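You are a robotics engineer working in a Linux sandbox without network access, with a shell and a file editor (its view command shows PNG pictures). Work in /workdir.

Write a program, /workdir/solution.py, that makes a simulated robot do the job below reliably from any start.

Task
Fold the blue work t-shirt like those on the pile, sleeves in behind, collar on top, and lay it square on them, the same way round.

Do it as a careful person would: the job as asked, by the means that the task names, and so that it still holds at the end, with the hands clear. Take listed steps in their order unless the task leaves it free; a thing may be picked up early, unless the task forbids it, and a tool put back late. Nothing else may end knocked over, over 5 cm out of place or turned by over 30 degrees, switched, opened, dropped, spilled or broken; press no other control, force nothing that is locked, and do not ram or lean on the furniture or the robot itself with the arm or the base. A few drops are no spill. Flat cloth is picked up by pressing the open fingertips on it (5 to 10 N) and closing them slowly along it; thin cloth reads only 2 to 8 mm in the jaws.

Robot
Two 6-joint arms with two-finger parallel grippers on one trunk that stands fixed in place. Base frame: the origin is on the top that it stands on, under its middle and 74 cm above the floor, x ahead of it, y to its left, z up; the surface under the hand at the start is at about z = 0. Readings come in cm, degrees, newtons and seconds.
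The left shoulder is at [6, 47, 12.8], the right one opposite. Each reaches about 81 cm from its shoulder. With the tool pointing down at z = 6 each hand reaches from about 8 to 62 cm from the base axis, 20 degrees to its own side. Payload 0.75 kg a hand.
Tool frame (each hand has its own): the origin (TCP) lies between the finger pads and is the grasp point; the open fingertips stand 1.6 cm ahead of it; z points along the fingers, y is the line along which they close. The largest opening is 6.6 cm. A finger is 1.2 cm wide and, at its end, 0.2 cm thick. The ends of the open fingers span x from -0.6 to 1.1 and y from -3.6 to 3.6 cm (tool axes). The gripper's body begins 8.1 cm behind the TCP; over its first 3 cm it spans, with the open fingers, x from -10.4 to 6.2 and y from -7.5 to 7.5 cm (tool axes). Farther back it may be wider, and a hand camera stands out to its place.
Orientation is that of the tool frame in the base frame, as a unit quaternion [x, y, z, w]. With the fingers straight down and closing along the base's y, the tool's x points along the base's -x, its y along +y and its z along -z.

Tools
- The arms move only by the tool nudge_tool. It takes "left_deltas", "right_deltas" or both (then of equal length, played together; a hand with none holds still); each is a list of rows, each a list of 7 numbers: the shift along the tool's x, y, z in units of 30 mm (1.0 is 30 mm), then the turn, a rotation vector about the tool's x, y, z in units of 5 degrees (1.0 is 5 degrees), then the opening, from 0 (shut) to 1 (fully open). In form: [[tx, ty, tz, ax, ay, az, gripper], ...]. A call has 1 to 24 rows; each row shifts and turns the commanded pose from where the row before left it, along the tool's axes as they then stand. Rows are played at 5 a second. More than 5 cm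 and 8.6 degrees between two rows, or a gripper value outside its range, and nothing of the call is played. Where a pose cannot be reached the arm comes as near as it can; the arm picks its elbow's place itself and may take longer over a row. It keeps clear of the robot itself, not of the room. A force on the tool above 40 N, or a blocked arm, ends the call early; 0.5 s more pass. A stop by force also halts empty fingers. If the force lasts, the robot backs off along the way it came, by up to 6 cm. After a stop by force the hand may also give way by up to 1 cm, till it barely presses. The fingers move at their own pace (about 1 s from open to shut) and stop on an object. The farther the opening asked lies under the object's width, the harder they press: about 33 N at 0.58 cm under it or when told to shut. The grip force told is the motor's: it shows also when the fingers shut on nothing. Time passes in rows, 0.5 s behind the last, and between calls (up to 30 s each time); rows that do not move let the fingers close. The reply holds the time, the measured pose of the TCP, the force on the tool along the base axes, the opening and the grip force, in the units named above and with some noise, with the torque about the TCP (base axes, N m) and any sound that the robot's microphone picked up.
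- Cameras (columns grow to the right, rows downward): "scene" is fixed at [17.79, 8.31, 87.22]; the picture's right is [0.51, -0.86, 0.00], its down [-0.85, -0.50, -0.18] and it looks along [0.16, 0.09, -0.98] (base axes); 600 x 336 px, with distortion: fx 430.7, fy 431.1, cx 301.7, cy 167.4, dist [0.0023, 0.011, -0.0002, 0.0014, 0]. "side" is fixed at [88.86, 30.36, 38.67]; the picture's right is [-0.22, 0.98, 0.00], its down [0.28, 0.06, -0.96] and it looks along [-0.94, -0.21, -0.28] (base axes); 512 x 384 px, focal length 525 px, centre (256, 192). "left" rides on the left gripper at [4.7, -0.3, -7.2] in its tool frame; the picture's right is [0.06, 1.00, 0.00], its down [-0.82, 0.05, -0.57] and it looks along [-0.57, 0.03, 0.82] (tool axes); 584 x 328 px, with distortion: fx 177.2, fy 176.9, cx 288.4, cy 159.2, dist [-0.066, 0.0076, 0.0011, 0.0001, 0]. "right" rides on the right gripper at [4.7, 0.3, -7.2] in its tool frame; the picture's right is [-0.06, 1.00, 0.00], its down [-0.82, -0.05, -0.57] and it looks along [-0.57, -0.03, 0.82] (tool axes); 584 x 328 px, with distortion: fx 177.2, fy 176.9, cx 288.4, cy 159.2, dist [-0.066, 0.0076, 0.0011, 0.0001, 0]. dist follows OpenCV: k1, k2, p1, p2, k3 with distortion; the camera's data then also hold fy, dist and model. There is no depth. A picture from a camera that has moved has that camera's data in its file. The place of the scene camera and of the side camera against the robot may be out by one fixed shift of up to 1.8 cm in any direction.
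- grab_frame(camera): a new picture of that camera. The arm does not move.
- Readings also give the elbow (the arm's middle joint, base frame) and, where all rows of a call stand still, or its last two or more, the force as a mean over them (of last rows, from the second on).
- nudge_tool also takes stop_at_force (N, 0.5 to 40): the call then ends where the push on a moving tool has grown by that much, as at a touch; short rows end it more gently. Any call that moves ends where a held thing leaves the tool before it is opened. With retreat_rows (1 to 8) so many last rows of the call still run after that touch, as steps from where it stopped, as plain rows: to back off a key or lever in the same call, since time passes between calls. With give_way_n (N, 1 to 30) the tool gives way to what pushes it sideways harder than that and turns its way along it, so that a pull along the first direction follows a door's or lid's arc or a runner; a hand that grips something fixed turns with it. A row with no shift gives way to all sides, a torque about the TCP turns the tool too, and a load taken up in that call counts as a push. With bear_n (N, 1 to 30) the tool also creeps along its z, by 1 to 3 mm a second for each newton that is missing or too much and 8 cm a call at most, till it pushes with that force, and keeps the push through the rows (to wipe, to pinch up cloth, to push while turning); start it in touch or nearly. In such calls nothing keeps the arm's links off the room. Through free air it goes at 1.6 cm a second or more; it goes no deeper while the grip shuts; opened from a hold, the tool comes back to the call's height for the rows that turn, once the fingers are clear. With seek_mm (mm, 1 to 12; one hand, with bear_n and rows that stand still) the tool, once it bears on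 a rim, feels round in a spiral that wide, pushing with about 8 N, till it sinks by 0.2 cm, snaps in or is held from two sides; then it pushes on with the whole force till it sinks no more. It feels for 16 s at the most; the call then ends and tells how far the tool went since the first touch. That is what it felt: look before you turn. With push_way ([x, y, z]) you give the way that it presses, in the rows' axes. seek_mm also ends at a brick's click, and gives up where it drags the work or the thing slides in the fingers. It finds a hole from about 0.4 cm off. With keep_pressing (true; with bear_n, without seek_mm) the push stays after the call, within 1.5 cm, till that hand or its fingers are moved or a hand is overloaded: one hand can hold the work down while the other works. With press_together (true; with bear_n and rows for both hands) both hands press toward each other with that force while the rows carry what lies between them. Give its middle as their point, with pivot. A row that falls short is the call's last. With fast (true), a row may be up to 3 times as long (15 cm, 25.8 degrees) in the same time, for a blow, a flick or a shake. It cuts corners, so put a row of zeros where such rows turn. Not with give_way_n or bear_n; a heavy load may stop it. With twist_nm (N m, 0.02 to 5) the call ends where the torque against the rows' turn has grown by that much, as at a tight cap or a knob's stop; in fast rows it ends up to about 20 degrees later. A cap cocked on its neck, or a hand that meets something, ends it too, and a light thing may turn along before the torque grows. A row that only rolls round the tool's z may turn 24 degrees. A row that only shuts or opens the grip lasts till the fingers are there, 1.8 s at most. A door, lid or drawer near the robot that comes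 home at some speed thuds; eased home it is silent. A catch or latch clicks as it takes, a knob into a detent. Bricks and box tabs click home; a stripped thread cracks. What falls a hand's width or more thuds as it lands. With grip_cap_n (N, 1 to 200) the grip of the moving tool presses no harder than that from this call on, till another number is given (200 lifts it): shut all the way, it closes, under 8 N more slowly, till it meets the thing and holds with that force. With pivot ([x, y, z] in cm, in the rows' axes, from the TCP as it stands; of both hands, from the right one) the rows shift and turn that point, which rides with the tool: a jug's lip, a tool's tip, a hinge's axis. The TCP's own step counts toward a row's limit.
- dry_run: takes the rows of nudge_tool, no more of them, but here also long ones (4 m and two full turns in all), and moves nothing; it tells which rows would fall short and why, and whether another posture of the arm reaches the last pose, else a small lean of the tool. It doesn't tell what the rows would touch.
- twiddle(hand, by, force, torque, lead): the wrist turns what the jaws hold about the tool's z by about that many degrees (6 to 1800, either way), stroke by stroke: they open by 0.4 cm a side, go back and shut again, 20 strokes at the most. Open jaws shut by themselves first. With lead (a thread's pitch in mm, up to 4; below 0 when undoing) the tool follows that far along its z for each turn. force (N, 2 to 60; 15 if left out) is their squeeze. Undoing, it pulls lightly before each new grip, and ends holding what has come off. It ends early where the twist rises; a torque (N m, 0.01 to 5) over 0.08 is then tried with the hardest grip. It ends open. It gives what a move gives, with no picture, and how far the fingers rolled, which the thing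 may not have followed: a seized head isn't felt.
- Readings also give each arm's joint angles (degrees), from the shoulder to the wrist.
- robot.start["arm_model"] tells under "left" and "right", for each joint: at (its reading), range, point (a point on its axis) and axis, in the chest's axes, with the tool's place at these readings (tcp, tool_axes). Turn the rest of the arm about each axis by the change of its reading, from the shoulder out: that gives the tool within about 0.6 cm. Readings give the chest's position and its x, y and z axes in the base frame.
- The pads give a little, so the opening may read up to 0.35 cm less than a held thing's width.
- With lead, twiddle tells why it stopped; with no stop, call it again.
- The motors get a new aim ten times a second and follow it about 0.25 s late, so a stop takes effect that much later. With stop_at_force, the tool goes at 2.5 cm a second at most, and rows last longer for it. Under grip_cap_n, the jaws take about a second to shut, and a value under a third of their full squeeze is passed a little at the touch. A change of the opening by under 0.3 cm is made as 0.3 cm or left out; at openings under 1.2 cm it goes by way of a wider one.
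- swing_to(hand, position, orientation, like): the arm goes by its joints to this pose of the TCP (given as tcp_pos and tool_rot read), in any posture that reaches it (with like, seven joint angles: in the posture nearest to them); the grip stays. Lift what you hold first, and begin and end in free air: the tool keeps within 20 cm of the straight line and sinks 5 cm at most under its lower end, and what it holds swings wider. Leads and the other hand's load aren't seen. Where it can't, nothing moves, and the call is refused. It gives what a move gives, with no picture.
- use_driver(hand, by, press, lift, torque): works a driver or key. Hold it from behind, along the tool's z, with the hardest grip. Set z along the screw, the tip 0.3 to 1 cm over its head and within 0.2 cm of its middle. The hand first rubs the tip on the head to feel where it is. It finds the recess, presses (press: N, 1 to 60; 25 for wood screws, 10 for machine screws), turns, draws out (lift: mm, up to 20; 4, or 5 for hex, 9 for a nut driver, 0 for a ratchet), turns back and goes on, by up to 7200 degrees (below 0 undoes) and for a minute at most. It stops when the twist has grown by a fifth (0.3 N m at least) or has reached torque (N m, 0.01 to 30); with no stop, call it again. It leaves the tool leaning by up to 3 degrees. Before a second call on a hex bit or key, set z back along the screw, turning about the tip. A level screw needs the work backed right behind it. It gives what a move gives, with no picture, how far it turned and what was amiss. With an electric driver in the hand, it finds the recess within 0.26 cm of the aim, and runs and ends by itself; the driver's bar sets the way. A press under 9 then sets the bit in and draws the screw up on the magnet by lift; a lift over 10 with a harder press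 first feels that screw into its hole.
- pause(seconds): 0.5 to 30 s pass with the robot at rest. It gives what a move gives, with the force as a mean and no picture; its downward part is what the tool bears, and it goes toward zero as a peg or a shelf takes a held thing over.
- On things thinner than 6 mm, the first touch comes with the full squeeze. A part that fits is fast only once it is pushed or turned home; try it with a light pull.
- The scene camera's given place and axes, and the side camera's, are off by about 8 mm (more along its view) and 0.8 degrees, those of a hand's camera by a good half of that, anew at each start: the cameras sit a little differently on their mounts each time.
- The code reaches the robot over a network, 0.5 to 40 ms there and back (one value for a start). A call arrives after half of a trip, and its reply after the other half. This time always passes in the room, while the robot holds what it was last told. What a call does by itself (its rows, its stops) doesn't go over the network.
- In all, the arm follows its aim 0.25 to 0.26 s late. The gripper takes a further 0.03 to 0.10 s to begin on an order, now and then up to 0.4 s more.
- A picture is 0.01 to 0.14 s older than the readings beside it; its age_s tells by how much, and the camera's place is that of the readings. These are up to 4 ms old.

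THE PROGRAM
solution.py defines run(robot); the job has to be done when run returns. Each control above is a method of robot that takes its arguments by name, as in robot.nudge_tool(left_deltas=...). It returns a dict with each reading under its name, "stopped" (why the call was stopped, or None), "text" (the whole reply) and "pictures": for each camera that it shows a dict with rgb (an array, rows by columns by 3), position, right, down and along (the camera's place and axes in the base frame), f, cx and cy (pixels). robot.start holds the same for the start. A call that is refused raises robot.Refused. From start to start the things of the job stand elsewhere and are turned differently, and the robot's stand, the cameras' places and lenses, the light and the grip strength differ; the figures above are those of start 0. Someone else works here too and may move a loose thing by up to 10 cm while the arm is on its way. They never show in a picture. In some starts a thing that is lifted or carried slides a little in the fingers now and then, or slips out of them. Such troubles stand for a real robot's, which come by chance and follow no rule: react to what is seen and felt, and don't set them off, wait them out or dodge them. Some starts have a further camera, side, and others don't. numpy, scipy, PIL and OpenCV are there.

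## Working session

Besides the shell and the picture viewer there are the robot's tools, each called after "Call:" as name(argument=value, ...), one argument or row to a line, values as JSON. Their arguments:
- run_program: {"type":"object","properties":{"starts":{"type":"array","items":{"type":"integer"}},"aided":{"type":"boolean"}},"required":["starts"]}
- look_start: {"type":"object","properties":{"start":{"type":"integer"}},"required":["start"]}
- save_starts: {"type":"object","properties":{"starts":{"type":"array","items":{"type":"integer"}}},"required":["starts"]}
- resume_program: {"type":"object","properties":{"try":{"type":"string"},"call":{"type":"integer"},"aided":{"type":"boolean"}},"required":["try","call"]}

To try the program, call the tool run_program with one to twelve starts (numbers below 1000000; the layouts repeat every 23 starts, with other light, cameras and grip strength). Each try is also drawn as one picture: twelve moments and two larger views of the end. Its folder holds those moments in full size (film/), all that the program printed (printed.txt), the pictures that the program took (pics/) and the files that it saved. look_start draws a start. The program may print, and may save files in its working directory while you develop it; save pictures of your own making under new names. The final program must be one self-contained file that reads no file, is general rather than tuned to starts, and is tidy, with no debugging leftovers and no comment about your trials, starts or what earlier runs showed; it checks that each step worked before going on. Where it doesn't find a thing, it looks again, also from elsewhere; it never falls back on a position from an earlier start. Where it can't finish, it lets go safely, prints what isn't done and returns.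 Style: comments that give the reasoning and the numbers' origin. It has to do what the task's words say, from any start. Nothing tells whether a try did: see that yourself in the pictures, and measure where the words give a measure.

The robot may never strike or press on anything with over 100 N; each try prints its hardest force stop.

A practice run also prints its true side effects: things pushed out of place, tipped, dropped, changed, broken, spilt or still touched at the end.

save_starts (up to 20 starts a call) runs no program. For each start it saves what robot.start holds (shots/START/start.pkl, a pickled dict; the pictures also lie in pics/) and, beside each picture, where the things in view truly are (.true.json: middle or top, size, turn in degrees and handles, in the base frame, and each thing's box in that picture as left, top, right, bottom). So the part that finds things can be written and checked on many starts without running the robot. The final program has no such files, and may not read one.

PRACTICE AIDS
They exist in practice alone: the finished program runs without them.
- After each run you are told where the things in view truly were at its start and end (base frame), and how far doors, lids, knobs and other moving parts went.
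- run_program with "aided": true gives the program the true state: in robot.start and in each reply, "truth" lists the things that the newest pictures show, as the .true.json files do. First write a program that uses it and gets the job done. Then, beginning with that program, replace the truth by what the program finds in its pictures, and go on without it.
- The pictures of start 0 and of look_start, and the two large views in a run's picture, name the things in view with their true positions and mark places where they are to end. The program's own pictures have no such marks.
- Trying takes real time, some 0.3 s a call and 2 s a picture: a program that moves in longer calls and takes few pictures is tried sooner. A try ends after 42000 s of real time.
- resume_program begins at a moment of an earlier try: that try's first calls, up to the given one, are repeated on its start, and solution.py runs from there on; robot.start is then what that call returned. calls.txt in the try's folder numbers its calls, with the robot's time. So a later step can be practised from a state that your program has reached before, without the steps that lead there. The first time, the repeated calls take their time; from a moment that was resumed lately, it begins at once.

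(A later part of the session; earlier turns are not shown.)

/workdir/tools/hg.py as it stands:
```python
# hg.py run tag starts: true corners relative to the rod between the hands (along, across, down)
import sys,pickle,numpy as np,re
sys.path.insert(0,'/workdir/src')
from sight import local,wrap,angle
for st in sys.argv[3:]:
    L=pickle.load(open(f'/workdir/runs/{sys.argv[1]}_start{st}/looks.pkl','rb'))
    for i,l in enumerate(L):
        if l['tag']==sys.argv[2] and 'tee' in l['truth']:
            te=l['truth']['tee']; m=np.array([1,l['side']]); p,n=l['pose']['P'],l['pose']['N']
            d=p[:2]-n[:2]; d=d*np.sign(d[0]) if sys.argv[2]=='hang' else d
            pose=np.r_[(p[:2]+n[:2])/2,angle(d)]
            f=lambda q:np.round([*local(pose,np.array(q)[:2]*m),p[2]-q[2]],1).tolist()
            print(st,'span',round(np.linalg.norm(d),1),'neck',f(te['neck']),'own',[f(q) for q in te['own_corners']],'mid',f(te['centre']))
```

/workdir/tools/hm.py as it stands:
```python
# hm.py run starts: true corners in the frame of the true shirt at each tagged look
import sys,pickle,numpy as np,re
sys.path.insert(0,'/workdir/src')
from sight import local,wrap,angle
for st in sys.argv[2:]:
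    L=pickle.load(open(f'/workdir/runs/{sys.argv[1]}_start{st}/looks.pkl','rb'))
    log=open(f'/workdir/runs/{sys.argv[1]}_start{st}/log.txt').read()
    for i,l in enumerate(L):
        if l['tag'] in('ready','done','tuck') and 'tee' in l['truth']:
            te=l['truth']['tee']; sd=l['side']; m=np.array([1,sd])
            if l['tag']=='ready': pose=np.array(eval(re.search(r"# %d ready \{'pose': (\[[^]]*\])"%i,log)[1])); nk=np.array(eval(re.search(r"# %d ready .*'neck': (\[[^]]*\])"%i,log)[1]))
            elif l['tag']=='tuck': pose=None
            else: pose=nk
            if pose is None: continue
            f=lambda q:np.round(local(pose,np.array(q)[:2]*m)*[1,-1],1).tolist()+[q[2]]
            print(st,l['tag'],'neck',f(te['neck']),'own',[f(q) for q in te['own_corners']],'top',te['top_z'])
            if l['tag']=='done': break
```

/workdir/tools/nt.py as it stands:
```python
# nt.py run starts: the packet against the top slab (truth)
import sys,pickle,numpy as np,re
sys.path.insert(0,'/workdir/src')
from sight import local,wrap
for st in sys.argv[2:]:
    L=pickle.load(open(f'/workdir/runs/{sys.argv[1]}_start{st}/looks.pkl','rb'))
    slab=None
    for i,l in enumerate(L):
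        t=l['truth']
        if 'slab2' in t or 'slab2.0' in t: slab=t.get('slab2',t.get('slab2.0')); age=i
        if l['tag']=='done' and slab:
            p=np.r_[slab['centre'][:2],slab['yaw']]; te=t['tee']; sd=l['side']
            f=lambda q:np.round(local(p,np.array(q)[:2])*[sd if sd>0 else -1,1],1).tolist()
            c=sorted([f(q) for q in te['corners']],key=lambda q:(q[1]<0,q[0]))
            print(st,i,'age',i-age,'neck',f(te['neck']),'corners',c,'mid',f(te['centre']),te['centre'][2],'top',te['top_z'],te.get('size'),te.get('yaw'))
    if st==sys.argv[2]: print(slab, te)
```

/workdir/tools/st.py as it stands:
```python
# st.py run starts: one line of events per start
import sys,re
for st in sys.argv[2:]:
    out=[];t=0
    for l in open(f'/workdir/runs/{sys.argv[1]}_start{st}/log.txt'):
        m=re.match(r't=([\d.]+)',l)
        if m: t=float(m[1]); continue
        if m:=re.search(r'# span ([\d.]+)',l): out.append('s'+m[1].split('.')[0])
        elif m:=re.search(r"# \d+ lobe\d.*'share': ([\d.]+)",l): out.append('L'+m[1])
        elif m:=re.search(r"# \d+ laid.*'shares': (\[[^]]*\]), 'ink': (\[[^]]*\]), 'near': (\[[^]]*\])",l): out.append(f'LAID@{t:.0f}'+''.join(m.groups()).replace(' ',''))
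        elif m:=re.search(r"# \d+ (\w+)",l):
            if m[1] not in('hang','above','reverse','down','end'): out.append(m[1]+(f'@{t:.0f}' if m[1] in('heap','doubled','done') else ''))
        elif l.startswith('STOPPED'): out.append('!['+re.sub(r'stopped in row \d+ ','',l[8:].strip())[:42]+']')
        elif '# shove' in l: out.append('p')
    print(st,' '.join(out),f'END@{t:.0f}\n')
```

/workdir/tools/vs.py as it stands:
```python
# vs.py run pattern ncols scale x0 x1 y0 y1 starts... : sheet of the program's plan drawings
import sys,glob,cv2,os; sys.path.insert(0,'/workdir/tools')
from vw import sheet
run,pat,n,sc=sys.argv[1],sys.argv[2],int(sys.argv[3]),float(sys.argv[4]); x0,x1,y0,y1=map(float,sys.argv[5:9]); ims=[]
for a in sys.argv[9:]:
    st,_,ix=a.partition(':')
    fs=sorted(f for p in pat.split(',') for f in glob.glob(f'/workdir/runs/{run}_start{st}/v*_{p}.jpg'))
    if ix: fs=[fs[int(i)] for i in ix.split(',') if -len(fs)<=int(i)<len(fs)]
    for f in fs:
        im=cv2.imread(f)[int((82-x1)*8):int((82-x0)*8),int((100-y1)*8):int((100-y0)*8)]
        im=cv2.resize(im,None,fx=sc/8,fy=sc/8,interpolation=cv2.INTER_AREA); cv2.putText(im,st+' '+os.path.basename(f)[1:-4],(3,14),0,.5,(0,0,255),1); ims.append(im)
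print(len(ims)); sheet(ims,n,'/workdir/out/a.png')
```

Call:
run_program(
  starts=[24,25,27,28,29,103,36,37,107,39,40,41],
  aided=true,
)

```text
start 24: the program ran to its end; ended at 406 s after 210 calls; force stops 0; side effects: none; picture: runs/023_start24/film.png
truly, at the start (base frame, cm): blue work t-shirt middle [34.8, -17.3, 4.4], its own corners (two of the hem, then the upper outer ends) [[36.8, -24.1, 0.1], [34.1, -3.2, 0.8], [40.3, -11.3, 0.1], [39.7, -15.2, 0.1]], the middle of its top edge [41.3, -9.6, 0.1], 14% lying open; folded blue t-shirt middle [33.1, 23.8, 4.9], turned 82.0 degrees; folded blue t-shirt middle [31.9, 24.0, 2.9], turned 84.0 degrees; folded blue t-shirt middle [32.6, 24.5, 0.9], turned 81.0 degrees
truly, at the end (base frame, cm): blue work t-shirt middle [36.0, 23.0, 7.6], its own corners (two of the hem, then the upper outer ends) [[27.2, 16.7, 6.4], [37.6, 24.0, 6.8], [35.1, 24.7, 6.0], [24.3, 11.6, 8.4]], the middle of its top edge [20.9, 30.0, 6.1], 29% lying open; folded blue t-shirt middle [32.7, 22.6, 4.9], turned 77.0 degrees
The shirt is not folded neatly on the pile: the collar is not over the one below

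start 25: the program ran to its end; ended at 341 s after 174 calls; force stops 0; side effects: none; picture: runs/023_start25/film.png
truly, at the start (base frame, cm): blue work t-shirt middle [21.3, 22.8, 4.4], its own corners (two of the hem, then the upper outer ends) [[23.9, 29.3, 0.1], [13.4, 11.1, 0.9], [13.3, 21.4, 0.1], [16.2, 24.1, 0.1]], the middle of its top edge [11.5, 20.5, 0.1], 14% lying open; folded blue t-shirt middle [30.1, -15.1, 4.9], turned -106.0 degrees; folded blue t-shirt middle [31.2, -14.7, 2.9], turned -105.0 degrees; folded blue t-shirt middle [30.5, -14.8, 0.9], turned -108.0 degrees
truly, at the end (base frame, cm): blue work t-shirt middle [29.9, -13.2, 7.1], its own corners (two of the hem, then the upper outer ends) [[39.4, -14.8, 6.4], [34.1, -22.6, 6.9], [34.0, -15.5, 6.5], [37.1, -16.9, 6.0]], the middle of its top edge [46.6, -16.9, 6.1], 28% lying open
The shirt is not folded neatly on the pile: the collar is not over the one below

start 27: the program ran to its end; ended at 258 s after 152 calls; force stops 0; side effects: none; picture: runs/023_start27/film.png
truly, at the start (base frame, cm): blue work t-shirt middle [40.3, 4.9, 4.4], its own corners (two of the hem, then the upper outer ends) [[41.0, -2.0, 0.1], [41.9, 18.9, 0.8], [46.7, 9.9, 0.1], [45.4, 6.1, 0.1]], the middle of its top edge [48.0, 11.4, 0.1], 14% lying open
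truly, at the end (base frame, cm): blue work t-shirt middle [39.3, 51.9, 7.4], its own corners (two of the hem, then the upper outer ends) [[29.3, 45.4, 7.7], [29.5, 55.2, 7.0], [35.0, 51.4, 6.7], [30.1, 44.9, 6.4]], the middle of its top edge [27.2, 56.4, 6.5], 26% lying open; folded blue t-shirt middle [35.7, 53.0, 4.9], turned 86.0 degrees; folded blue t-shirt middle [34.7, 52.5, 2.9], turned 90.0 degrees; folded blue t-shirt middle [35.1, 53.3, 0.9], turned 89.0 degrees

start 28: the program ran to its end; ended at 331 s after 162 calls; force stops 0; side effects: tee pile was pushed out of place; work tee is still touched; picture: runs/023_start28/film.png
truly, at the start (base frame, cm): blue work t-shirt middle [39.6, -20.9, 4.4], its own corners (two of the hem, then the upper outer ends) [[37.7, -27.6, 0.1], [46.3, -8.4, 0.8], [47.4, -18.6, 0.1], [44.8, -21.6, 0.1]], the middle of its top edge [49.1, -17.6, 0.1], 14% lying open; folded blue t-shirt middle [31.1, 20.2, 4.9], turned 78.0 degrees; folded blue t-shirt middle [30.0, 20.1, 2.9], turned 79.0 degrees; folded blue t-shirt middle [30.7, 20.3, 0.9], turned 76.0 degrees
truly, at the end (base frame, cm): blue work t-shirt middle [39.1, -4.5, 3.7], its own corners (two of the hem, then the upper outer ends) [[35.3, 31.6, 0.2], [35.5, 6.5, 8.1], [37.9, -32.5, 3.4], [24.5, 2.8, 19.9]], the middle of its top edge [32.9, -22.6, 0.8], 34% lying open; folded blue t-shirt middle [37.9, 53.2, 2.9], turned 86.0 degrees; folded blue t-shirt middle [39.1, 53.5, 4.9], turned 86.0 degrees; folded blue t-shirt middle [38.6, 54.0, 0.9], turned 83.0 degrees

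start 29: the program ran to its end; ended at 350 s after 170 calls; force stops 1, the hardest at 42 N; side effects: work tee is still touched; picture: runs/023_start29/film.png
truly, at the start (base frame, cm): blue work t-shirt middle [27.3, 21.1, 4.4], its own corners (two of the hem, then the upper outer ends) [[23.9, 15.0, 0.1], [36.7, 31.7, 0.8], [35.4, 21.5, 0.1], [32.2, 19.2, 0.1]], the middle of its top edge [37.3, 22.1, 0.1], 14% lying open; folded blue t-shirt middle [30.9, 70.3, 4.9], turned 84.0 degrees; folded blue t-shirt middle [29.7, 70.4, 2.9], turned 85.0 degrees
truly, at the end (base frame, cm): blue work t-shirt middle [37.5, -2.1, 5.0], its own corners (two of the hem, then the upper outer ends) [[33.9, 0.1, 22.1], [33.3, 19.7, 0.3], [26.0, 13.6, 0.1], [34.7, -32.6, 1.8]], the middle of its top edge [36.8, -4.9, 3.5], 25% lying open

start 103: the program ran to its end; ended at 293 s after 159 calls; force stops 0; side effects: none; picture: runs/023_start103/film.png
truly, at the start (base frame, cm): blue work t-shirt middle [38.2, -12.9, 4.4], its own corners (two of the hem, then the upper outer ends) [[39.4, -19.8, 0.1], [39.0, 1.2, 0.8], [44.3, -7.5, 0.1], [43.3, -11.3, 0.1]], the middle of its top edge [45.5, -5.9, 0.1], 13% lying open; folded blue t-shirt middle [28.6, 17.7, 4.9], turned 85.0 degrees; folded blue t-shirt middle [27.4, 17.6, 2.9], turned 86.0 degrees; folded blue t-shirt middle [28.1, 18.5, 0.9], turned 83.0 degrees
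truly, at the end (base frame, cm): blue work t-shirt middle [32.6, 16.4, 7.2], its own corners (two of the hem, then the upper outer ends) [[15.9, 11.4, 6.1], [25.6, 18.0, 6.3], [29.8, 12.2, 6.0], [21.6, 5.5, 6.7]], the middle of its top edge [15.9, 20.4, 6.0], 28% lying open

start 36: the program ran to its end; ended at 341 s after 173 calls; force stops 0; side effects: tee pile was pushed out of place; work tee is still touched; picture: runs/023_start36/film.png
truly, at the start (base frame, cm): blue work t-shirt middle [40.6, -16.0, 4.4], its own corners (two of the hem, then the upper outer ends) [[41.9, -22.9, 0.1], [41.3, -1.9, 0.9], [46.7, -10.6, 0.1], [45.7, -14.4, 0.1]], the middle of its top edge [47.8, -8.9, 0.1], 14% lying open; folded blue t-shirt middle [34.8, 21.8, 4.9], turned 102.0 degrees; folded blue t-shirt middle [34.1, 21.0, 2.9], turned 103.0 degrees; folded blue t-shirt middle [34.4, 21.5, 0.9], turned 101.0 degrees
truly, at the end (base frame, cm): blue work t-shirt middle [34.4, -26.7, 11.9], its own corners (two of the hem, then the upper outer ends) [[31.3, -44.4, 17.4], [38.2, -31.9, 44.3], [31.8, -17.9, 2.1], [34.8, -11.6, 0.1]], the middle of its top edge [33.8, -11.6, 1.5], 20% lying open

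start 37: the program ran to its end; ended at 222 s after 136 calls; force stops 0; side effects: none; picture: runs/023_start37/film.png
truly, at the start (base frame, cm): blue work t-shirt middle [22.0, 23.3, 4.4], its own corners (two of the hem, then the upper outer ends) [[22.9, 30.2, 0.1], [17.1, 10.1, 0.8], [14.6, 20.0, 0.1], [16.7, 23.3, 0.1]], the middle of its top edge [13.0, 18.7, 0.1], 14% lying open; folded blue t-shirt middle [28.6, -18.3, 4.9], turned -93.0 degrees; folded blue t-shirt middle [29.8, -18.0, 2.9], turned -92.0 degrees; folded blue t-shirt middle [29.2, -18.9, 0.9], turned -95.0 degrees
truly, at the end (base frame, cm): blue work t-shirt middle [27.2, -17.4, 7.6], its own corners (two of the hem, then the upper outer ends) [[31.8, -19.3, 7.4], [35.0, -29.8, 6.8], [33.8, -30.3, 8.8], [29.5, -18.2, 6.6]], the middle of its top edge [45.2, -19.2, 6.1], 28% lying open
The shirt is not folded neatly on the pile: the shirt sticks out over the pile

start 107: the program ran to its end; ended at 375 s after 183 calls; force stops 0; side effects: tee pile was pushed out of place; work tee is still touched; picture: runs/023_start107/film.png
truly, at the start (base frame, cm): blue work t-shirt middle [36.2, -24.2, 4.4], its own corners (two of the hem, then the upper outer ends) [[37.8, -31.0, 0.1], [36.1, -10.0, 0.8], [42.0, -18.5, 0.1], [41.2, -22.3, 0.1]], the middle of its top edge [43.0, -16.8, 0.1], 14% lying open; folded blue t-shirt middle [30.6, 16.7, 4.9], turned 99.0 degrees; folded blue t-shirt middle [29.7, 15.5, 2.9], turned 100.0 degrees; folded blue t-shirt middle [30.1, 15.9, 0.9], turned 97.0 degrees
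truly, at the end (base frame, cm): blue work t-shirt middle [34.2, 1.2, -0.3], its own corners (two of the hem, then the upper outer ends) [[10.9, -35.8, 2.8], [56.7, -34.4, 0.1], [58.0, 20.2, -12.3], [25.1, 17.5, 0.1]], the middle of its top edge [31.3, 30.8, 0.2], 80% lying open; folded blue t-shirt middle [38.9, 46.7, 2.9], turned 91.0 degrees; folded blue t-shirt middle [39.3, 47.6, 0.9], turned 88.0 degrees; folded blue t-shirt middle [40.3, 47.7, 4.9], turned 89.0 degrees

start 39: the program ran to its end; ended at 261 s after 148 calls; force stops 1, the hardest at 40 N; side effects: none; picture: runs/023_start39/film.png
truly, at the start (base frame, cm): blue work t-shirt middle [35.9, 14.9, 4.4], its own corners (two of the hem, then the upper outer ends) [[36.8, 8.0, 0.1], [37.2, 28.9, 0.8], [42.2, 20.0, 0.1], [41.0, 16.2, 0.1]], the middle of its top edge [43.4, 21.6, 0.1], 14% lying open; folded blue t-shirt middle [36.4, 63.4, 4.9], turned 89.0 degrees; folded blue t-shirt middle [35.3, 62.7, 2.9], turned 91.0 degrees; folded blue t-shirt middle [35.7, 63.7, 0.9], turned 88.0 degrees
truly, at the end (base frame, cm): blue work t-shirt middle [41.1, 62.2, 7.3], its own corners (two of the hem, then the upper outer ends) [[27.9, 56.7, 6.2], [34.5, 65.0, 6.4], [38.6, 58.4, 6.0], [34.4, 63.3, 6.3]], the middle of its top edge [23.7, 66.6, 6.2], 29% lying open; folded blue t-shirt middle [37.8, 62.5, 4.9], turned 83.0 degrees; folded blue t-shirt middle [36.4, 62.6, 2.9], turned 86.0 degrees; folded blue t-shirt middle [37.0, 63.3, 0.9], turned 84.0 degrees

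start 40: the program ran to its end; ended at 295 s after 171 calls; force stops 0; side effects: none; picture: runs/023_start40/film.png
truly, at the start (base frame, cm): blue work t-shirt middle [39.8, -12.8, 4.4], its own corners (two of the hem, then the upper outer ends) [[37.9, -19.5, 0.1], [46.6, -0.4, 0.8], [47.6, -10.6, 0.1], [45.0, -13.5, 0.1]], the middle of its top edge [49.4, -9.6, 0.1], 14% lying open; folded blue t-shirt middle [31.7, 23.7, 4.9], turned 98.0 degrees; folded blue t-shirt middle [30.9, 22.5, 2.9], turned 99.0 degrees; folded blue t-shirt middle [31.3, 22.9, 0.9], turned 96.0 degrees
truly, at the end (base frame, cm): blue work t-shirt middle [36.0, 23.3, 7.4], its own corners (two of the hem, then the upper outer ends) [[25.5, 13.9, 6.4], [29.8, 21.0, 7.8], [34.5, 20.7, 6.0], [29.2, 11.6, 6.6]], the middle of its top edge [20.1, 20.3, 6.1], 28% lying open; folded blue t-shirt middle [33.0, 22.2, 4.9], turned 101.0 degrees

start 41: the program ran to its end; ended at 322 s after 184 calls; force stops 1, the hardest at 40 N; side effects: none; picture: runs/023_start41/film.png
truly, at the start (base frame, cm): blue work t-shirt middle [23.9, 25.2, 4.4], its own corners (two of the hem, then the upper outer ends) [[23.3, 32.1, 0.1], [22.2, 11.2, 0.8], [17.5, 20.3, 0.1], [18.8, 24.0, 0.1]], the middle of its top edge [16.2, 18.7, 0.1], 14% lying open; folded blue t-shirt middle [24.9, -21.7, 4.9], turned -94.0 degrees; folded blue t-shirt middle [26.2, -21.5, 2.9], turned -93.0 degrees; folded blue t-shirt middle [25.6, -22.4, 0.9], turned -95.0 degrees
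truly, at the end (base frame, cm): blue work t-shirt middle [22.5, -18.6, 7.6], its own corners (two of the hem, then the upper outer ends) [[35.2, -17.9, 6.0], [26.1, -26.9, 7.3], [30.5, -22.8, 6.0], [21.4, -18.3, 6.0]], the middle of its top edge [34.9, -20.6, 6.0], 27% lying open
The shirt is not folded neatly on the pile: the chest is not on top
```

```bash
cd /workdir; A="24 25 27 28 29 103 36 37 107 39 40 41"; python3 tools/st.py 023 $A; python3 tools/nt.py 023 24 25 27 103 37 39 40 41 | cut -c1-200; for s in $A; do grep -h " done " runs/023_start$s/log.txt | cut -c1-200; done; for s in $A; do grep "^t=" runs/023_start$s/log.txt | tail -1 | cut -c1-20; done
```

```text
24 p heap@19 tail s70 L0.0 L0.0 sleeve tail s75 L1.86 L0.0 s63 LAID@126[1.0,1.0][1.94,-16.52][-17.9,-21.3] tail s74 L0.0 L0.0 sleeve tail s75 L1.87 L0.0 tail s75 L1.61 L0.0 s59 LAID@276[1.0,0.94][-3.63,-14.52][-20.7,-22.4] tuck doubled@296 p p p doubled@328 ready done@364 ![flaw the collar is not over the one below] p p p p final END@405

25 p p heap@29 tail s74 L1.95 L0.0 tail s73 L0.0 L0.0 sleeve tail s75 L0.0 L1.9 tail s75 L1.76 L0.0 s63 LAID@226[1.0,1.0][0.89,-17.72][-20.1,-22.6] tuck doubled@253 p p p doubled@283 ready done@317 ![flaw the collar is not over the one below] p p final END@340

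27 heap@4 tail s65 tail s68 L0.0 L0.0 sleeve tail s76 L1.88 L0.0 s64 LAID@126[0.98,1.0][-1.15,-17.54][-22.3,-23.3] tuck doubled@144 p p p p doubled@185 ready done@215 p p p p final END@257

28 p p heap@27 ![the pinch is empty] heap@54 tail s65 tail s68 L0.0 L0.0 sleeve tail ![(left hand): the held thing left the tool;] tail s75 L0.0 L1.72 tail s75 L1.77 L0.0 tail s74 L1.95 L0.0 tail s75 L1.82 L0.0 tail s75 L1.68 L0.0 ![the shirt has not come to lie flat in time] END@331

29 heap@4 tail s74 L0.0 L0.0 sleeve tail s75 L0.0 L1.85 s63 LAID@115[1.0,0.65][5.5,-16.05][-19.2,-22.8] ![(right hand): the force on the tool passed] tail s75 L0.0 L0.0 sleeve tail s76 L1.81 L0.0 tail s75 L1.71 L0.0 s59 LAID@266[0.67,1.0][-2.96,-17.94][-18.7,-20.2] heap@266 tail s74 L0.0 L1.59 tail s69 L0.0 L0.0 sleeve ![the shirt has not come to lie flat in time] END@350

103 p p heap@26 tail s74 L0.0 L0.0 sleeve tail tail s46 tail tail s51 tail s74 L0.0 L1.76 s59 LAID@183[1.0,1.0][-0.25,-17.86][-19.0,-19.1] tuck doubled@207 p p p doubled@240 ready done@269 p p final END@292

36 p p heap@28 tail s74 L0.0 L0.0 sleeve tail s75 L0.0 L0.0 sleeve tail s73 L0.0 L0.0 sleeve tail s75 L0.0 L0.0 sleeve tail tail s60 tail s74 L0.0 L0.0 sleeve ![(left hand): the held thing left the tool;] heap@283 tail tail s63 tail ![the shirt has slipped out] END@340

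37 p p p heap@38 tail s74 L1.77 L0.0 s51 LAID@98[1.0,1.0][-0.35,-18.15][-19.2,-19.8] tuck doubled@118 p p p p doubled@157 ready done@182 ![flaw the shirt sticks out over the pile] p p p p final END@222

107 p p heap@28 tail s74 L1.86 L0.0 tail s74 L1.82 L0.0 s59 LAID@123[0.96,0.96][-1.47,-19.9][-17.8,-16.5] tail s74 L0.0 L0.0 sleeve tail s68 L0.0 L0.0 sleeve tail s75 L1.91 L0.0 s62 ![a row fell short] tail s75 L1.96 L0.0 s63 ![a row fell short] tail s75 L1.87 L0.0 s63 ![a row fell short] END@375

39 heap@4 tail s73 L0.0 L0.0 sleeve tail s75 L0.0 L1.86 s62 LAID@114[0.98,1.0][-1.49,-16.54][-22.2,-23.9] tuck doubled@138 p p p ![push (left hand): the force on the tool pa] p p doubled@189 ready done@217 p p p p final END@260

40 p p heap@25 tail s75 L0.0 L0.0 sleeve tail s75 L1.82 L0.0 tail s75 L1.91 L0.0 s62 LAID@162[1.0,1.0][-0.94,-16.5][-21.1,-23.4] tuck doubled@186 p p p p doubled@224 ready done@253 p p p p final END@294

41 p p heap@26 tail s75 L1.9 L0.0 tail s75 L0.0 L0.0 sleeve tail tail s51 tail s74 L0.0 L1.91 s62 ![(left hand): the arm was blocked (hand on ] LAID@193[0.68,0.76][][-19.1,-20.2] LAID@193[1.0,0.99][2.5,-16.59][-19.0,-21.6] tuck ![the side seams are out of reach] LAID@197[0.68,0.73][][-19.2,-20.2] LAID@197[1.0,0.99][2.49,-16.58][-19.0,-21.6] tuck ![the side seams are out of reach] LAID@200[0.68,0.76][][-19.2,-20.2] LAID@200[1.0,0.99][2.47,-16.6][-19.0,-21.6] tuck doubled@228 p p p doubled@260 ready done@297 ![flaw the chest is not on top] p p ![push (left hand): the force on the tool pa] final END@321

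24 25 age 0 neck [4.5, 13.3] corners [[-13.6, 10.2], [11.8, 13.0], [-12.1, -19.6], [15.0, -18.5]] mid [1.0, -3.0] 7.6 top 11.7 None None
{'name': 'folded blue t-shirt', 'centre': [32.7, 22.6, 4.9], 'size': [28.6, 37.2, 2.0], 'yaw': 77.0, 'tilt': 0, 'foot_top_z': [3.9, 5.9]} {'name': 'blue work t-shirt', 'centre': [36.6, 24.5, 7.6], 'co
25 22 age 0 neck [-0.3, 13.5] corners [[-13.7, 9.3], [7.4, 16.4], [-13.4, -20.8], [17.9, -16.4]] mid [0.8, -3.5] 7.2 top 11.9 None None
27 18 age 0 neck [2.4, 8.7] corners [[-14.9, 5.7], [11.1, 14.5], [-12.2, -20.4], [15.3, -17.6]] mid [-1.2, -3.7] 7.4 top 10.9 None None
103 22 age 0 neck [0.2, 14.7] corners [[-13.0, 14.3], [13.2, 14.2], [-13.0, -16.9], [15.4, -17.3]] mid [-0.3, -2.5] 7.2 top 11.5 None None
37 17 age 0 neck [1.0, 14.7] corners [[-14.6, 13.7], [9.0, 16.0], [-14.3, -16.5], [12.5, -16.6]] mid [-0.9, -3.1] 7.6 top 13.1 None None
39 18 age 0 neck [2.2, 14.4] corners [[-11.5, 14.9], [12.9, 14.2], [-13.9, -18.1], [14.6, -17.8]] mid [-0.2, -3.2] 7.3 top 11.7 None None
40 21 age 0 neck [0.7, 13.0] corners [[-13.4, 13.9], [11.0, 14.2], [-12.1, -17.7], [16.5, -15.9]] mid [0.6, -3.1] 7.4 top 11.4 None None
41 24 age 0 neck [1.7, 9.4] corners [[-12.5, 8.9], [14.5, 9.7], [-12.3, -21.2], [12.9, -15.8]] mid [0.4, -3.2] 7.6 top 12.7 None None
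  # 25 done {'pile': [35.67, 27.5, 2.22], 'neck': [-2.31, 3.36, -1.45], 'beyond': [2.42, 0.21, -2.83, 0.63]} area 972 dots []
  # 22 done {'pile': [37.37, 24.98, 0.39], 'neck': [-5.21, 0.67, 8.31], 'beyond': [3.28, -0.41, -4.32, 1.03]} area 910 dots []
  # 18 done {'pile': [35.42, 25.03, -0.89], 'neck': [-2.21, 0.82, 2.94], 'beyond': [-0.14, 1.44, -2.97, -0.82]} area 872 dots []
  # 22 done {'pile': [34.83, 28.25, 3.19], 'neck': [0.91, 0.42, -0.82], 'beyond': [0.63, 0.72, -3.1, -1.03]} area 907 dots []
  # 17 done {'pile': [35.95, 26.22, 5.76], 'neck': [0.14, -0.24, -2.32], 'beyond': [20.73, 0.32, -1.28, 73.7]} area 1066 dots []
  # 18 done {'pile': [38.08, 23.19, 3.77], 'neck': [1.81, 0.59, -3.95], 'beyond': [1.72, 0.25, -7.16, -0.23]} area 828 dots []
  # 21 done {'pile': [37.69, 26.21, 3.0], 'neck': [1.55, 0.75, -2.12], 'beyond': [2.01, -0.36, -2.57, -0.11]} area 923 dots []
  # 24 done {'pile': [37.89, 24.83, 0.72], 'neck': [], 'beyond': [16.89, -0.91, -2.88, 61.38]} area 1074 dots []
t=405.2 w=5419 n=11 
t=340.1 w=4924 n=10 
t=257.3 w=3640 n=13 
t=331.4 w=5134 n=4 N
t=349.5 w=5339 n=4 N
t=292.2 w=4339 n=13 
t=340.5 w=5093 n=10 
t=221.5 w=2734 n=10 
t=375.1 w=5469 n=19 
t=260.5 w=3601 n=13 
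t=294.1 w=3942 n=12 
t=320.7 w=4569 n=11 
```

```bash
cd /workdir && python3 tools/vs.py 023 doubled 4 6 0 72 -55 12 24:0 25:0 27:0 103:0 37:0 39:0 40:0 41:0 && cp out/a.png out/b.png && python3 tools/vs.py 023 done 4 9 14 60 -4 50 24:0 25:0 27:0 103:0 37:0 39:0 40:0 41:0
```

```text
8
8
```

View /workdir/out/b.png

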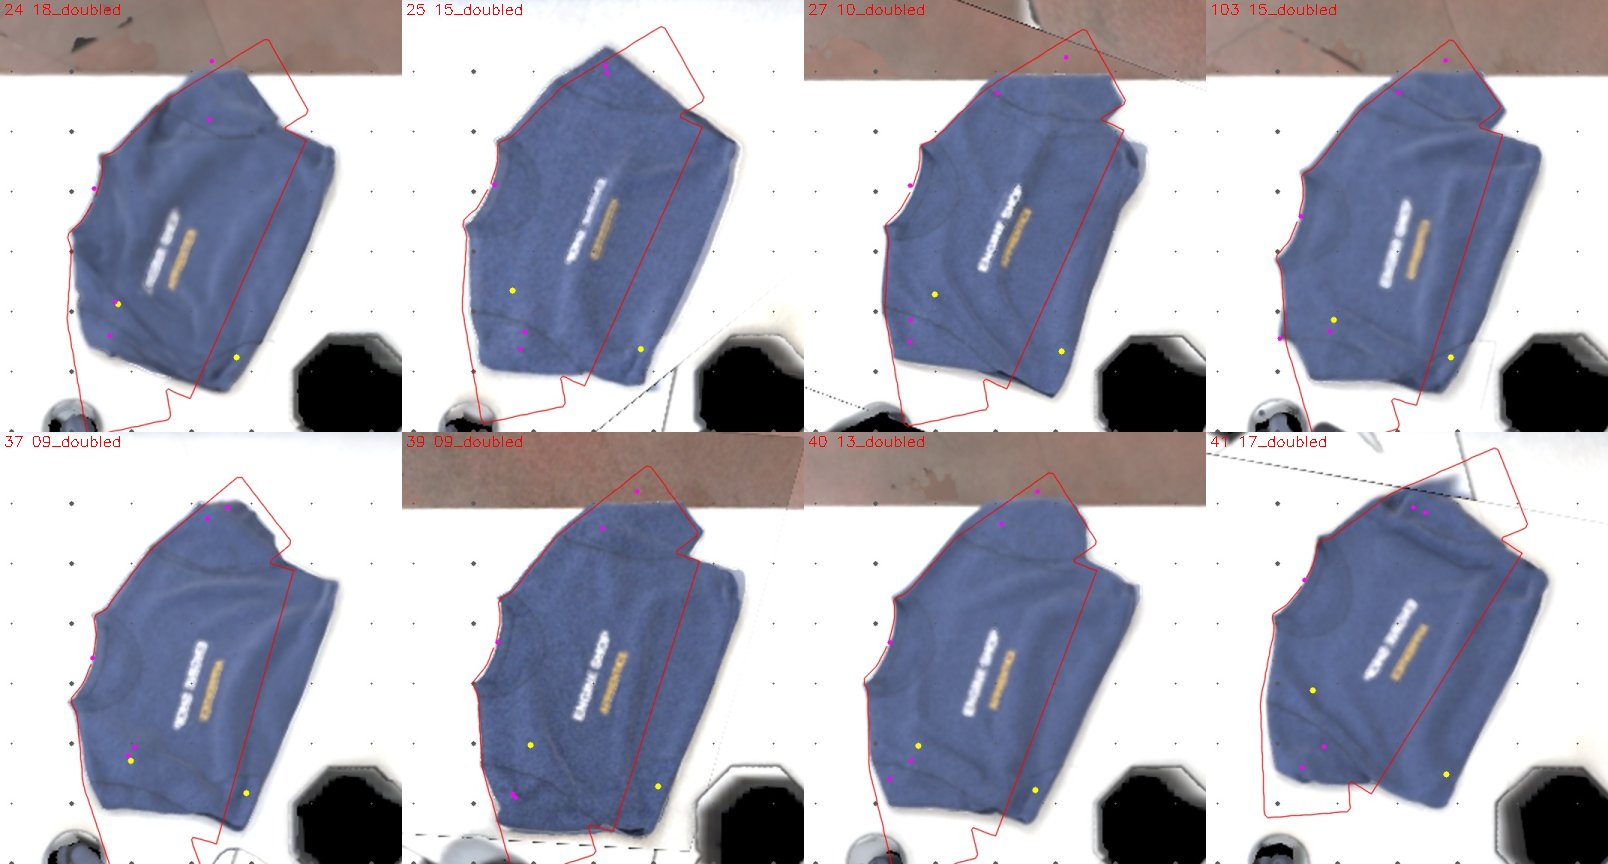

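View /workdir/out/a.png

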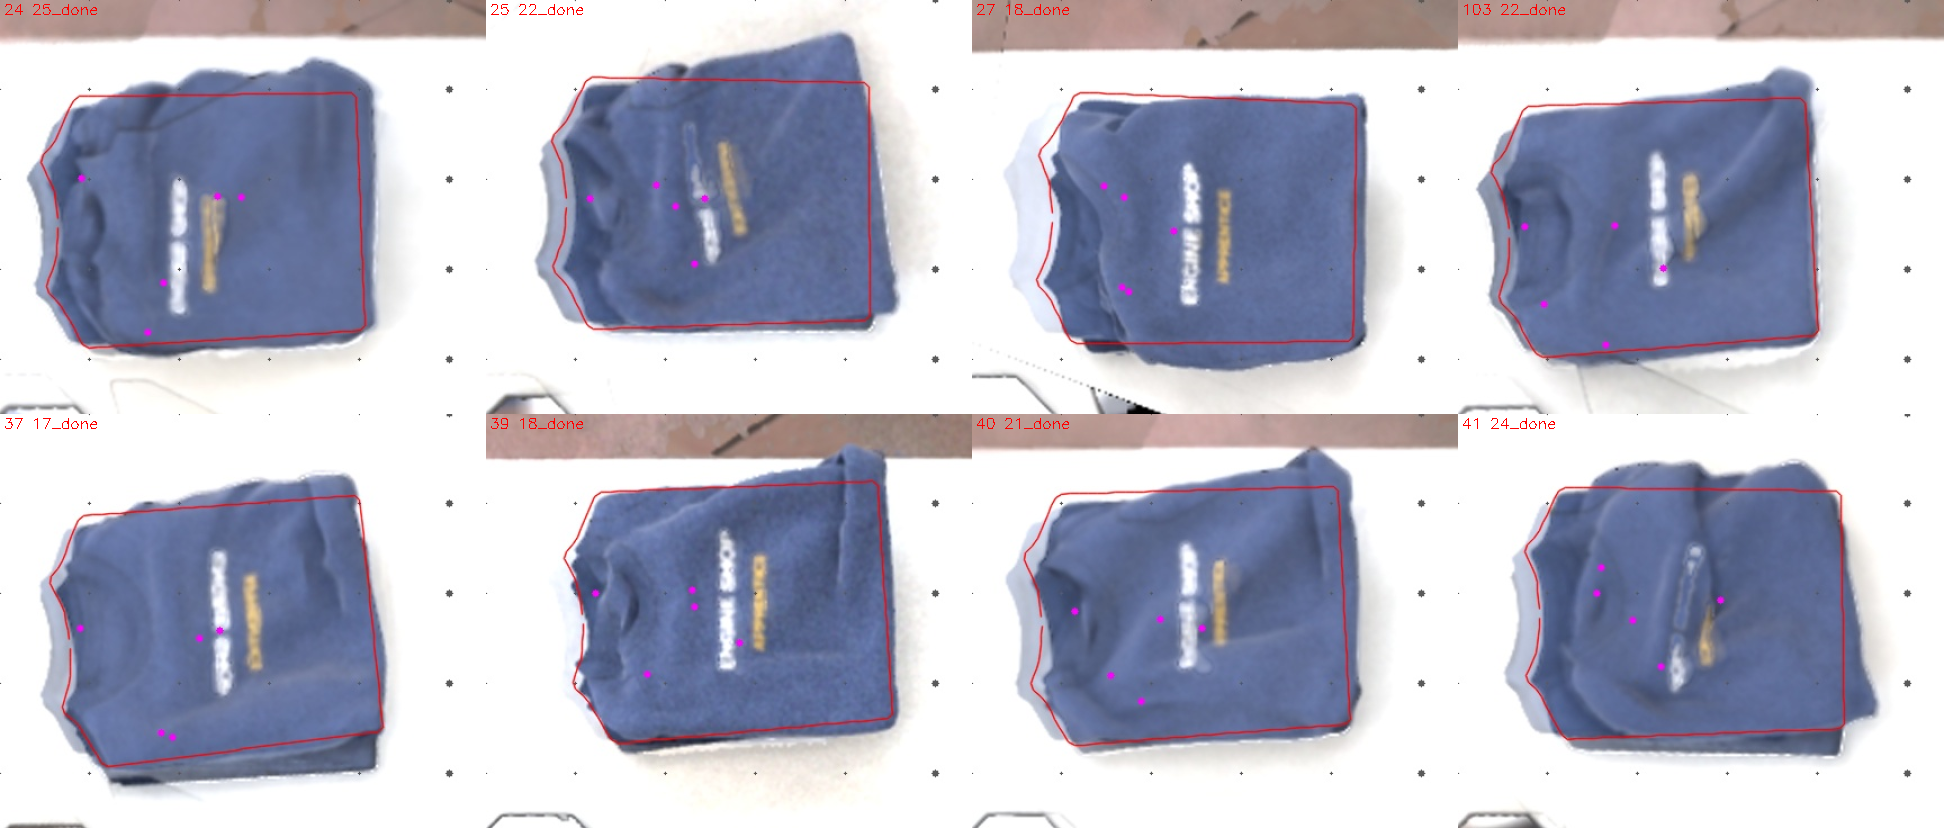

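```bash
cd /workdir && B="24 25 27 103 37 39 40 41"; python3 tools/hm.py 023 $B; python3 tools/hg.py 023 hang $B;  python3 tools/hg.py 023 above $B; for s in $B; do echo "== $s" $(grep " doubled " runs/023_start$s/log.txt | head -1 | grep -o "'length.*area" | cut -c1-130); sed -n '/ ready /,/ above/p' runs/023_start$s/log.txt | grep "^t=" | grep -v "56.9\]\|56.9," | sed -E 's/w=[0-9]+ //; s/N\[.* o/N o/' | cut -c1-120; done
```

```text
24 ready neck [1.7, 1.0, 0.2] own [[-19.6, 13.4, 0.8], [20.2, 13.8, 0.2], [29.1, 10.1, -1.8], [-14.0, 11.9, 0.3]] top 4.2
24 done neck [4.8, 4.6, 6.1] own [[-7.1, 13.5, 6.4], [2.4, 22.3, 6.9], [2.5, 19.7, 6.0], [-12.5, 11.7, 8.4]] top 11.7
25 ready neck [0.7, 2.4, 0.2] own [[26.3, 11.1, 0.9], [-19.6, 17.1, 0.2], [-22.5, 17.6, 0.1], [25.3, 11.8, 0.7]] top 3.4
25 done neck [0.4, 4.5, 6.1] own [[1.7, 11.8, 6.3], [-7.0, 16.0, 7.0], [0.1, 17.2, 6.5], [-0.7, 14.0, 6.0]] top 11.9
27 ready neck [0.6, 1.2, 0.2] own [[-23.2, 12.0, 0.3], [20.5, 8.1, 0.2], [30.7, 16.2, -6.9], [-19.8, 10.5, 0.4]] top 3.8
27 done neck [3.5, 7.4, 6.5] own [[-7.6, 10.0, 7.9], [2.4, 9.7, 7.0], [-1.1, 15.3, 6.7], [-8.1, 10.8, 6.5]] top 10.9
103 ready neck [0.5, 2.0, 0.2] own [[-19.9, 4.8, 0.2], [25.2, 11.3, 0.2], [32.6, 17.1, -4.3], [-16.2, 12.4, 0.6]] top 3.4
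103 done neck [0.5, 3.2, 6.0] own [[-8.2, 5.0, 6.2], [0.1, 13.2, 6.3], [-4.8, 18.4, 6.0], [-13.0, 11.7, 6.7]] top 11.5
37 ready neck [0.5, 1.7, 0.2] own [[28.0, 13.8, 0.2], [-13.6, 11.8, 0.1], [-11.9, 12.6, 2.2], [30.8, 16.6, 0.1]] top 3.6
37 done neck [1.4, 3.0, 6.1] own [[-1.2, 16.1, 7.3], [-11.1, 10.7, 6.8], [-11.8, 11.9, 8.8], [-0.6, 18.4, 6.6]] top 13.1
39 ready neck [0.5, 2.0, 0.2] own [[-22.8, 12.1, 1.1], [23.9, 12.8, 0.2], [31.6, 16.5, -5.3], [-23.3, 12.7, 0.3]] top 3.3
39 done neck [2.6, 3.2, 6.2] own [[-6.8, 8.3, 6.2], [2.3, 14.0, 6.4], [-4.0, 18.8, 6.0], [0.5, 14.1, 6.3]] top 11.7
40 ready neck [0.2, 1.9, 0.2] own [[-21.0, 10.0, 0.9], [25.3, 12.3, 0.2], [32.6, 16.1, -4.7], [-16.9, 12.2, 0.5]] top 3.8
40 done neck [0.8, 4.9, 6.1] own [[-6.4, 8.7, 6.4], [-0.4, 14.3, 7.8], [-1.6, 19.0, 6.0], [-9.5, 11.8, 6.6]] top 11.4
41 ready neck [0.6, 1.5, 0.2] own [[20.5, 10.5, 0.2], [-21.2, 19.1, 0.1], [-26.0, 17.8, 0.1], [20.9, 12.7, 1.1]] top 3.6
41 done neck [1.8, 8.2, 6.0] own [[4.6, 8.6, 6.0], [-6.4, 15.2, 7.3], [-1.3, 12.1, 6.0], [0.9, 21.9, 6.0]] top 12.7
24 span 42.9 neck [2.9, -0.6, 37.5] own [[-19.9, -1.8, 29.1], [20.7, -2.7, 27.2], [25.3, 4.3, 26.9], [-14.4, 0.2, 27.2]] mid [0.7, 1.1, 17.6]
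25 span 43.0 neck [4.4, 1.4, 36.4] own [[27.9, 0.3, 27.4], [-17.8, -5.6, 29.2], [-21.3, -2.9, 27.7], [26.6, 0.9, 25.1]] mid [3.0, 0.5, 16.5]
27 span 42.9 neck [3.9, 1.2, 35.5] own [[-21.2, -4.4, 29.6], [22.7, -1.3, 29.8], [25.7, 3.8, 22.9], [-17.2, -1.3, 27.9]] mid [2.3, 1.0, 16.9]
103 span 41.5 neck [-1.9, 1.1, 34.0] own [[-18.3, -7.5, 33.2], [23.0, -0.5, 30.2], [25.7, 4.6, 24.1], [-17.6, -0.6, 23.7]] mid [0.0, 1.0, 16.7]
37 span 41.4 neck [-1.8, 0.9, 33.9] own [[25.9, -1.6, 27.3], [-16.1, -7.7, 32.9], [-14.3, 0.7, 23.0], [26.9, 2.0, 24.0]] mid [0.9, 0.3, 15.9]
39 span 44.4 neck [1.9, -0.3, 34.2] own [[-20.8, -6.6, 31.0], [25.0, -1.1, 26.6], [26.6, -0.3, 22.4], [-23.6, -1.9, 26.7]] mid [0.9, 0.5, 15.5]
40 span 43.2 neck [-2.7, -0.1, 36.6] own [[-23.1, -2.3, 32.3], [22.7, -0.2, 29.5], [25.7, 3.8, 27.5], [-19.3, -0.8, 27.1]] mid [-0.8, 0.8, 17.9]
41 span 41.7 neck [8.8, 3.1, 38.0] own [[26.1, -0.6, 28.8], [-16.0, -3.2, 28.7], [-20.5, -1.7, 31.3], [26.1, 1.0, 24.0]] mid [4.5, 1.5, 17.9]
24 span 19.5 neck [13.7, 2.5, 20.8] own [[8.8, -0.7, 6.5], [5.0, 5.4, 36.5], [3.4, -6.9, 44.1], [11.4, -0.8, 1.7]] mid [2.2, -1.7, 16.3]
25 span 21.3 neck [16.6, -4.4, 15.6] own [[12.4, 2.3, 38.3], [6.4, -1.2, 5.5], [4.4, 2.9, 16.9], [9.3, -6.9, 47.2]] mid [1.9, -1.6, 17.3]
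27 span 20.9 neck [19.6, -0.8, 19.7] own [[14.6, -0.1, 8.1], [12.2, 3.9, 37.3], [10.3, -5.8, 47.5], [14.4, 0.7, 7.0]] mid [5.6, -1.3, 17.2]
103 span 21.3 neck [18.0, -1.4, 14.9] own [[15.4, 0.8, 7.6], [8.6, 1.0, 41.7], [4.4, -2.5, 49.0], [10.0, -0.4, 1.5]] mid [1.6, -0.6, 17.0]
37 span 20.8 neck [16.0, -6.2, 16.0] own [[5.5, 1.8, 43.2], [10.3, -1.5, 2.7], [10.2, -1.4, 1.7], [3.6, -7.0, 47.6]] mid [1.2, -2.0, 17.0]
39 span 23.2 neck [15.7, -1.5, 17.7] own [[10.6, -0.7, 9.7], [7.3, 0.3, 39.5], [2.9, -3.5, 48.3], [6.2, 2.4, 17.8]] mid [0.7, -1.3, 17.1]
40 span 21.7 neck [17.5, 0.6, 15.2] own [[11.4, -1.5, 7.1], [8.0, -0.2, 40.6], [3.1, -5.8, 49.0], [8.5, -0.5, 3.3]] mid [0.3, -1.7, 17.6]
41 span 21.1 neck [19.4, -0.4, 19.4] own [[15.1, -6.1, 36.4], [9.9, -0.2, 7.3], [11.9, 0.4, 16.8], [3.6, -5.4, 45.8]] mid [4.8, -2.1, 18.0]
== 24 'length': 37.01, 'ink': [-3.0, -15.59, 3.47], 'left': [-21.8, -22.2, -21.0], 'right': [44.0, 27.3, 24.0]} area
t=340.3 n=20 P[21.2, -7.8, 1.2, -114.3] t12 e[0.5, -0.4, 0.8] F[2.0, -6.0, 12.0] o0.51 N o0.65
t=341.8 n=5 P[21.5, -7.2, 4.1, -114.3] t12 e[0.1, 0.1, -1.8] F[4.0, -16.0, -4.0] o2.92
t=346.8 n=13 P[20.0, -10.5, 1.0, -114.3] t12 e[0.5, -0.5, 1.3] F[3.0, -12.0, 15.0] o0.88
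t=352.2 n=29 P[28.3, 26.8, 56.8, -91.4] t49 e[0.4, -0.4, -0.3] F[1.0, -2.0, -5.0] o0.82 N o0.61
== 25 'length': 38.61, 'ink': [1.49, -18.83, 2.39], 'left': [-23.4, -26.0, -21.0], 'right': [29.2, 27.3, 24.0]} area
t=294.1 n=20 P[23.4, -6.6, 1.2, -114.5] t12 e[0.4, -0.3, 1.1] F[-4.0, 8.0, 12.0] o0.39 N o0.7
t=295.7 n=5 P[23.7, -6.0, 4.1, -114.5] t12 e[0.3, 0.2, -1.8] F[7.0, -16.0, 0.0] o3.0
t=300.2 n=13 P[22.2, -9.3, 1.0, -114.5] t12 e[0.7, -0.5, 1.4] F[-1.0, 2.0, 15.0] o0.62
== 27 'length': 36.26, 'ink': [0.16, -17.9, 0.14], 'left': [-25.6, -24.3, -22.2], 'right': [49.3, 41.3, 22.5]} area
t=192.1 n=20 P[22.9, -10.0, 1.2, -114.3] t12 e[-0.1, -0.4, 0.5] F[3.0, -11.0, 7.0] o0.37 N o0.66
t=193.7 n=5 P[23.1, -9.4, 4.1, -114.3] t12 e[0.2, 0.0, -1.5] F[7.0, -20.0, -4.0] o2.98
t=198.2 n=13 P[21.6, -12.7, 1.0, -114.3] t14 e[0.2, -0.4, 0.8] F[-7.0, 19.0, 4.0] o0.66
== 103 'length': 36.32, 'ink': [0.89, -18.61, 2.13], 'left': [-22.8, -22.6, -20.8], 'right': [51.3, 44.6, 23.6]} area
t=252.1 n=20 P[18.6, -9.5, 1.2, -107.6] t12 e[0.3, -0.3, 0.7] F[-1.0, 5.0, 10.0] o0.79 N o0.68
== 37 'length': 36.29, 'ink': [0.67, -18.61, -0.42], 'left': [-23.1, -21.2, -20.6], 'right': [27.0, 31.5, 24.0]} area
t=165.9 n=20 P[17.1, -9.9, 1.2, -105.8] t12 e[0.4, -0.4, 1.3] F[-0.0, 6.0, 9.0] o1.02 N o0.46
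== 39 'length': 37.97, 'ink': [-0.11, -18.76, -0.4], 'left': [-24.9, -27.5, -23.6], 'right': [50.3, 48.7, 23.9]} area
t=200.6 n=20 P[19.6, -9.5, 1.2, -107.8] t12 e[0.4, -0.5, 1.1] F[-3.0, 6.0, 9.0] o0.53 N o0.68
== 40 'length': 37.0, 'ink': [0.73, -18.06, 2.28], 'left': [-23.6, -22.7, -20.1], 'right': [51.4, 41.3, 24.3]} area
t=236.2 n=20 P[19.6, -7.1, 1.2, -110.8] t12 e[0.7, -0.2, 1.3] F[-2.0, 6.0, 14.0] o0.65 N o0.68
== 41 'length': 39.55, 'ink': [-0.1, -19.04, 1.59], 'left': [-24.0, -27.8, -21.4], 'right': [25.1, 24.3, 22.6]} area
t=267.9 n=19 P[28.8, -5.9, 1.2, -122.0] t12 e[0.6, -0.2, 1.0] F[1.0, -2.0, 10.0] o0.41 N o0.42
t=270.0 n=5 P[29.2, -5.4, 4.1, -122.0] t12 e[-0.3, 0.2, -1.7] F[-3.0, 4.0, -6.0] o2.93
t=274.9 n=13 P[27.2, -8.5, 1.0, -122.0] t12 e[0.6, -0.5, 1.3] F[6.0, -12.0, 15.0] o0.49
t=276.5 n=5 P[27.6, -7.9, 3.9, -122.0] t12 e[-0.4, -0.2, -1.5] F[8.0, -19.0, 0.0] o3.01
t=280.8 n=13 P[25.6, -11.0, 1.0, -122.0] t15 e[0.4, -0.5, 1.5] F[7.0, -17.0, 15.0] o0.74
```

```bash
cd /workdir && ls old bak; ls runs | cut -c1-3 | uniq -c | tr '\n' ' '; echo; for r in 006 007 008 009 010 011 012 013 014 015 016 017 018 019 020; do d=$(ls -d runs/${r}_* | head -1); echo $r $(ls -d runs/${r}_* | sed 's/.*start//' | tr '\n' ',') $(ls $d | sed -E 's/^v[0-9]+_//' | sort -u | tr '\n' ' ' | cut -c1-200); done; python3 -c "import mujoco" ; python3 -c "import numba"; which gcc cc clang g++ rustc
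```

```text
bak:
src_020
src_022
src_023

old:
job_019.py
job_before_B.py
src_010
src_012
src_013
src_017
      1 003       4 004       6 005       6 006      12 007      12 008       8 009      12 010      12 011      12 012      12 013       1 014       1 015       1 016       1 017      12 018      12 019      12 020      12 021      12 022      12 023 
006 0,16,21,23,4,6, calls.txt film.png log.txt printed.txt solution.py text.txt
007 0,14,15,16,2,21,3,4,6,7,8,9, calls.txt film.png log.txt printed.txt solution.py text.txt
008 11,15,31,34,38,54,57,61,77,8,80,84, calls.txt film.png log.txt printed.txt solution.py text.txt
009 14,16,3,4,6,7,8,9, calls.txt film.png log.txt printed.txt solution.py survey.pkl text.txt
010 0,11,12,13,14,16,18,3,4,7,8,9, calls.txt film.png handed.jpg heap.jpg log.txt looks.pkl printed.txt solution.py tail.jpg
011 0,1,10,14,16,19,2,3,4,5,7,9, calls.txt film.png heap.jpg laid.jpg lobe.jpg log.txt looks.pkl printed.txt solution.py tail.jpg tuck.jpg
012 0,1,10,14,16,19,2,3,4,5,7,9, calls.txt film.png heap.jpg laid.jpg lobe.jpg log.txt looks.pkl printed.txt solution.py tail.jpg tuck.jpg
013 0,1,10,14,16,19,2,3,4,5,7,9, calls.txt film.png heap.jpg laid.jpg lobe.jpg log.txt looks.pkl printed.txt solution.py tail.jpg tuck.jpg
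014 5, calls.txt done.jpg doubled.jpg film.png laid.jpg log.txt looks.pkl printed.txt solution.py
015 5, calls.txt film.png laid.jpg log.txt looks.pkl printed.txt solution.py
016 5, calls.txt done.jpg doubled.jpg film.png laid.jpg log.txt looks.pkl printed.txt solution.py tuck.jpg
017 5, calls.txt film.png log.txt looks.pkl packet.jpg printed.txt solution.py strip.jpg
018 0,1,10,12,14,15,18,19,21,5,7,8, calls.txt film.png log.txt looks.pkl printed.txt solution.py
019 0,1,12,14,16,2,3,4,5,7,8,9, calls.txt film.png heap.jpg lobe1.jpg lobe2.jpg log.txt looks.pkl printed.txt solution.py tail.jpg
020 0,1,10,12,14,16,2,3,5,7,8,9, calls.txt doubled.jpg film.png heap.jpg laid.jpg lobe1.jpg lobe2.jpg log.txt looks.pkl printed.txt solution.py tail.jpg tuck.jpgTraceback (most recent call last):
  File "<string>", line 1, in <module>
    import numba
ModuleNotFoundError: No module named 'numba'
which: no gcc in (/usr/local/sbin:/usr/local/bin:/usr/sbin:/usr/bin:/sbin:/bin)
which: no cc in (/usr/local/sbin:/usr/local/bin:/usr/sbin:/usr/bin:/sbin:/bin)
which: no clang in (/usr/local/sbin:/usr/local/bin:/usr/sbin:/usr/bin:/sbin:/bin)
which: no g++ in (/usr/local/sbin:/usr/local/bin:/usr/sbin:/usr/bin:/sbin:/bin)
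which: no rustc in (/usr/local/sbin:/usr/local/bin:/usr/sbin:/usr/bin:/sbin:/bin)
```

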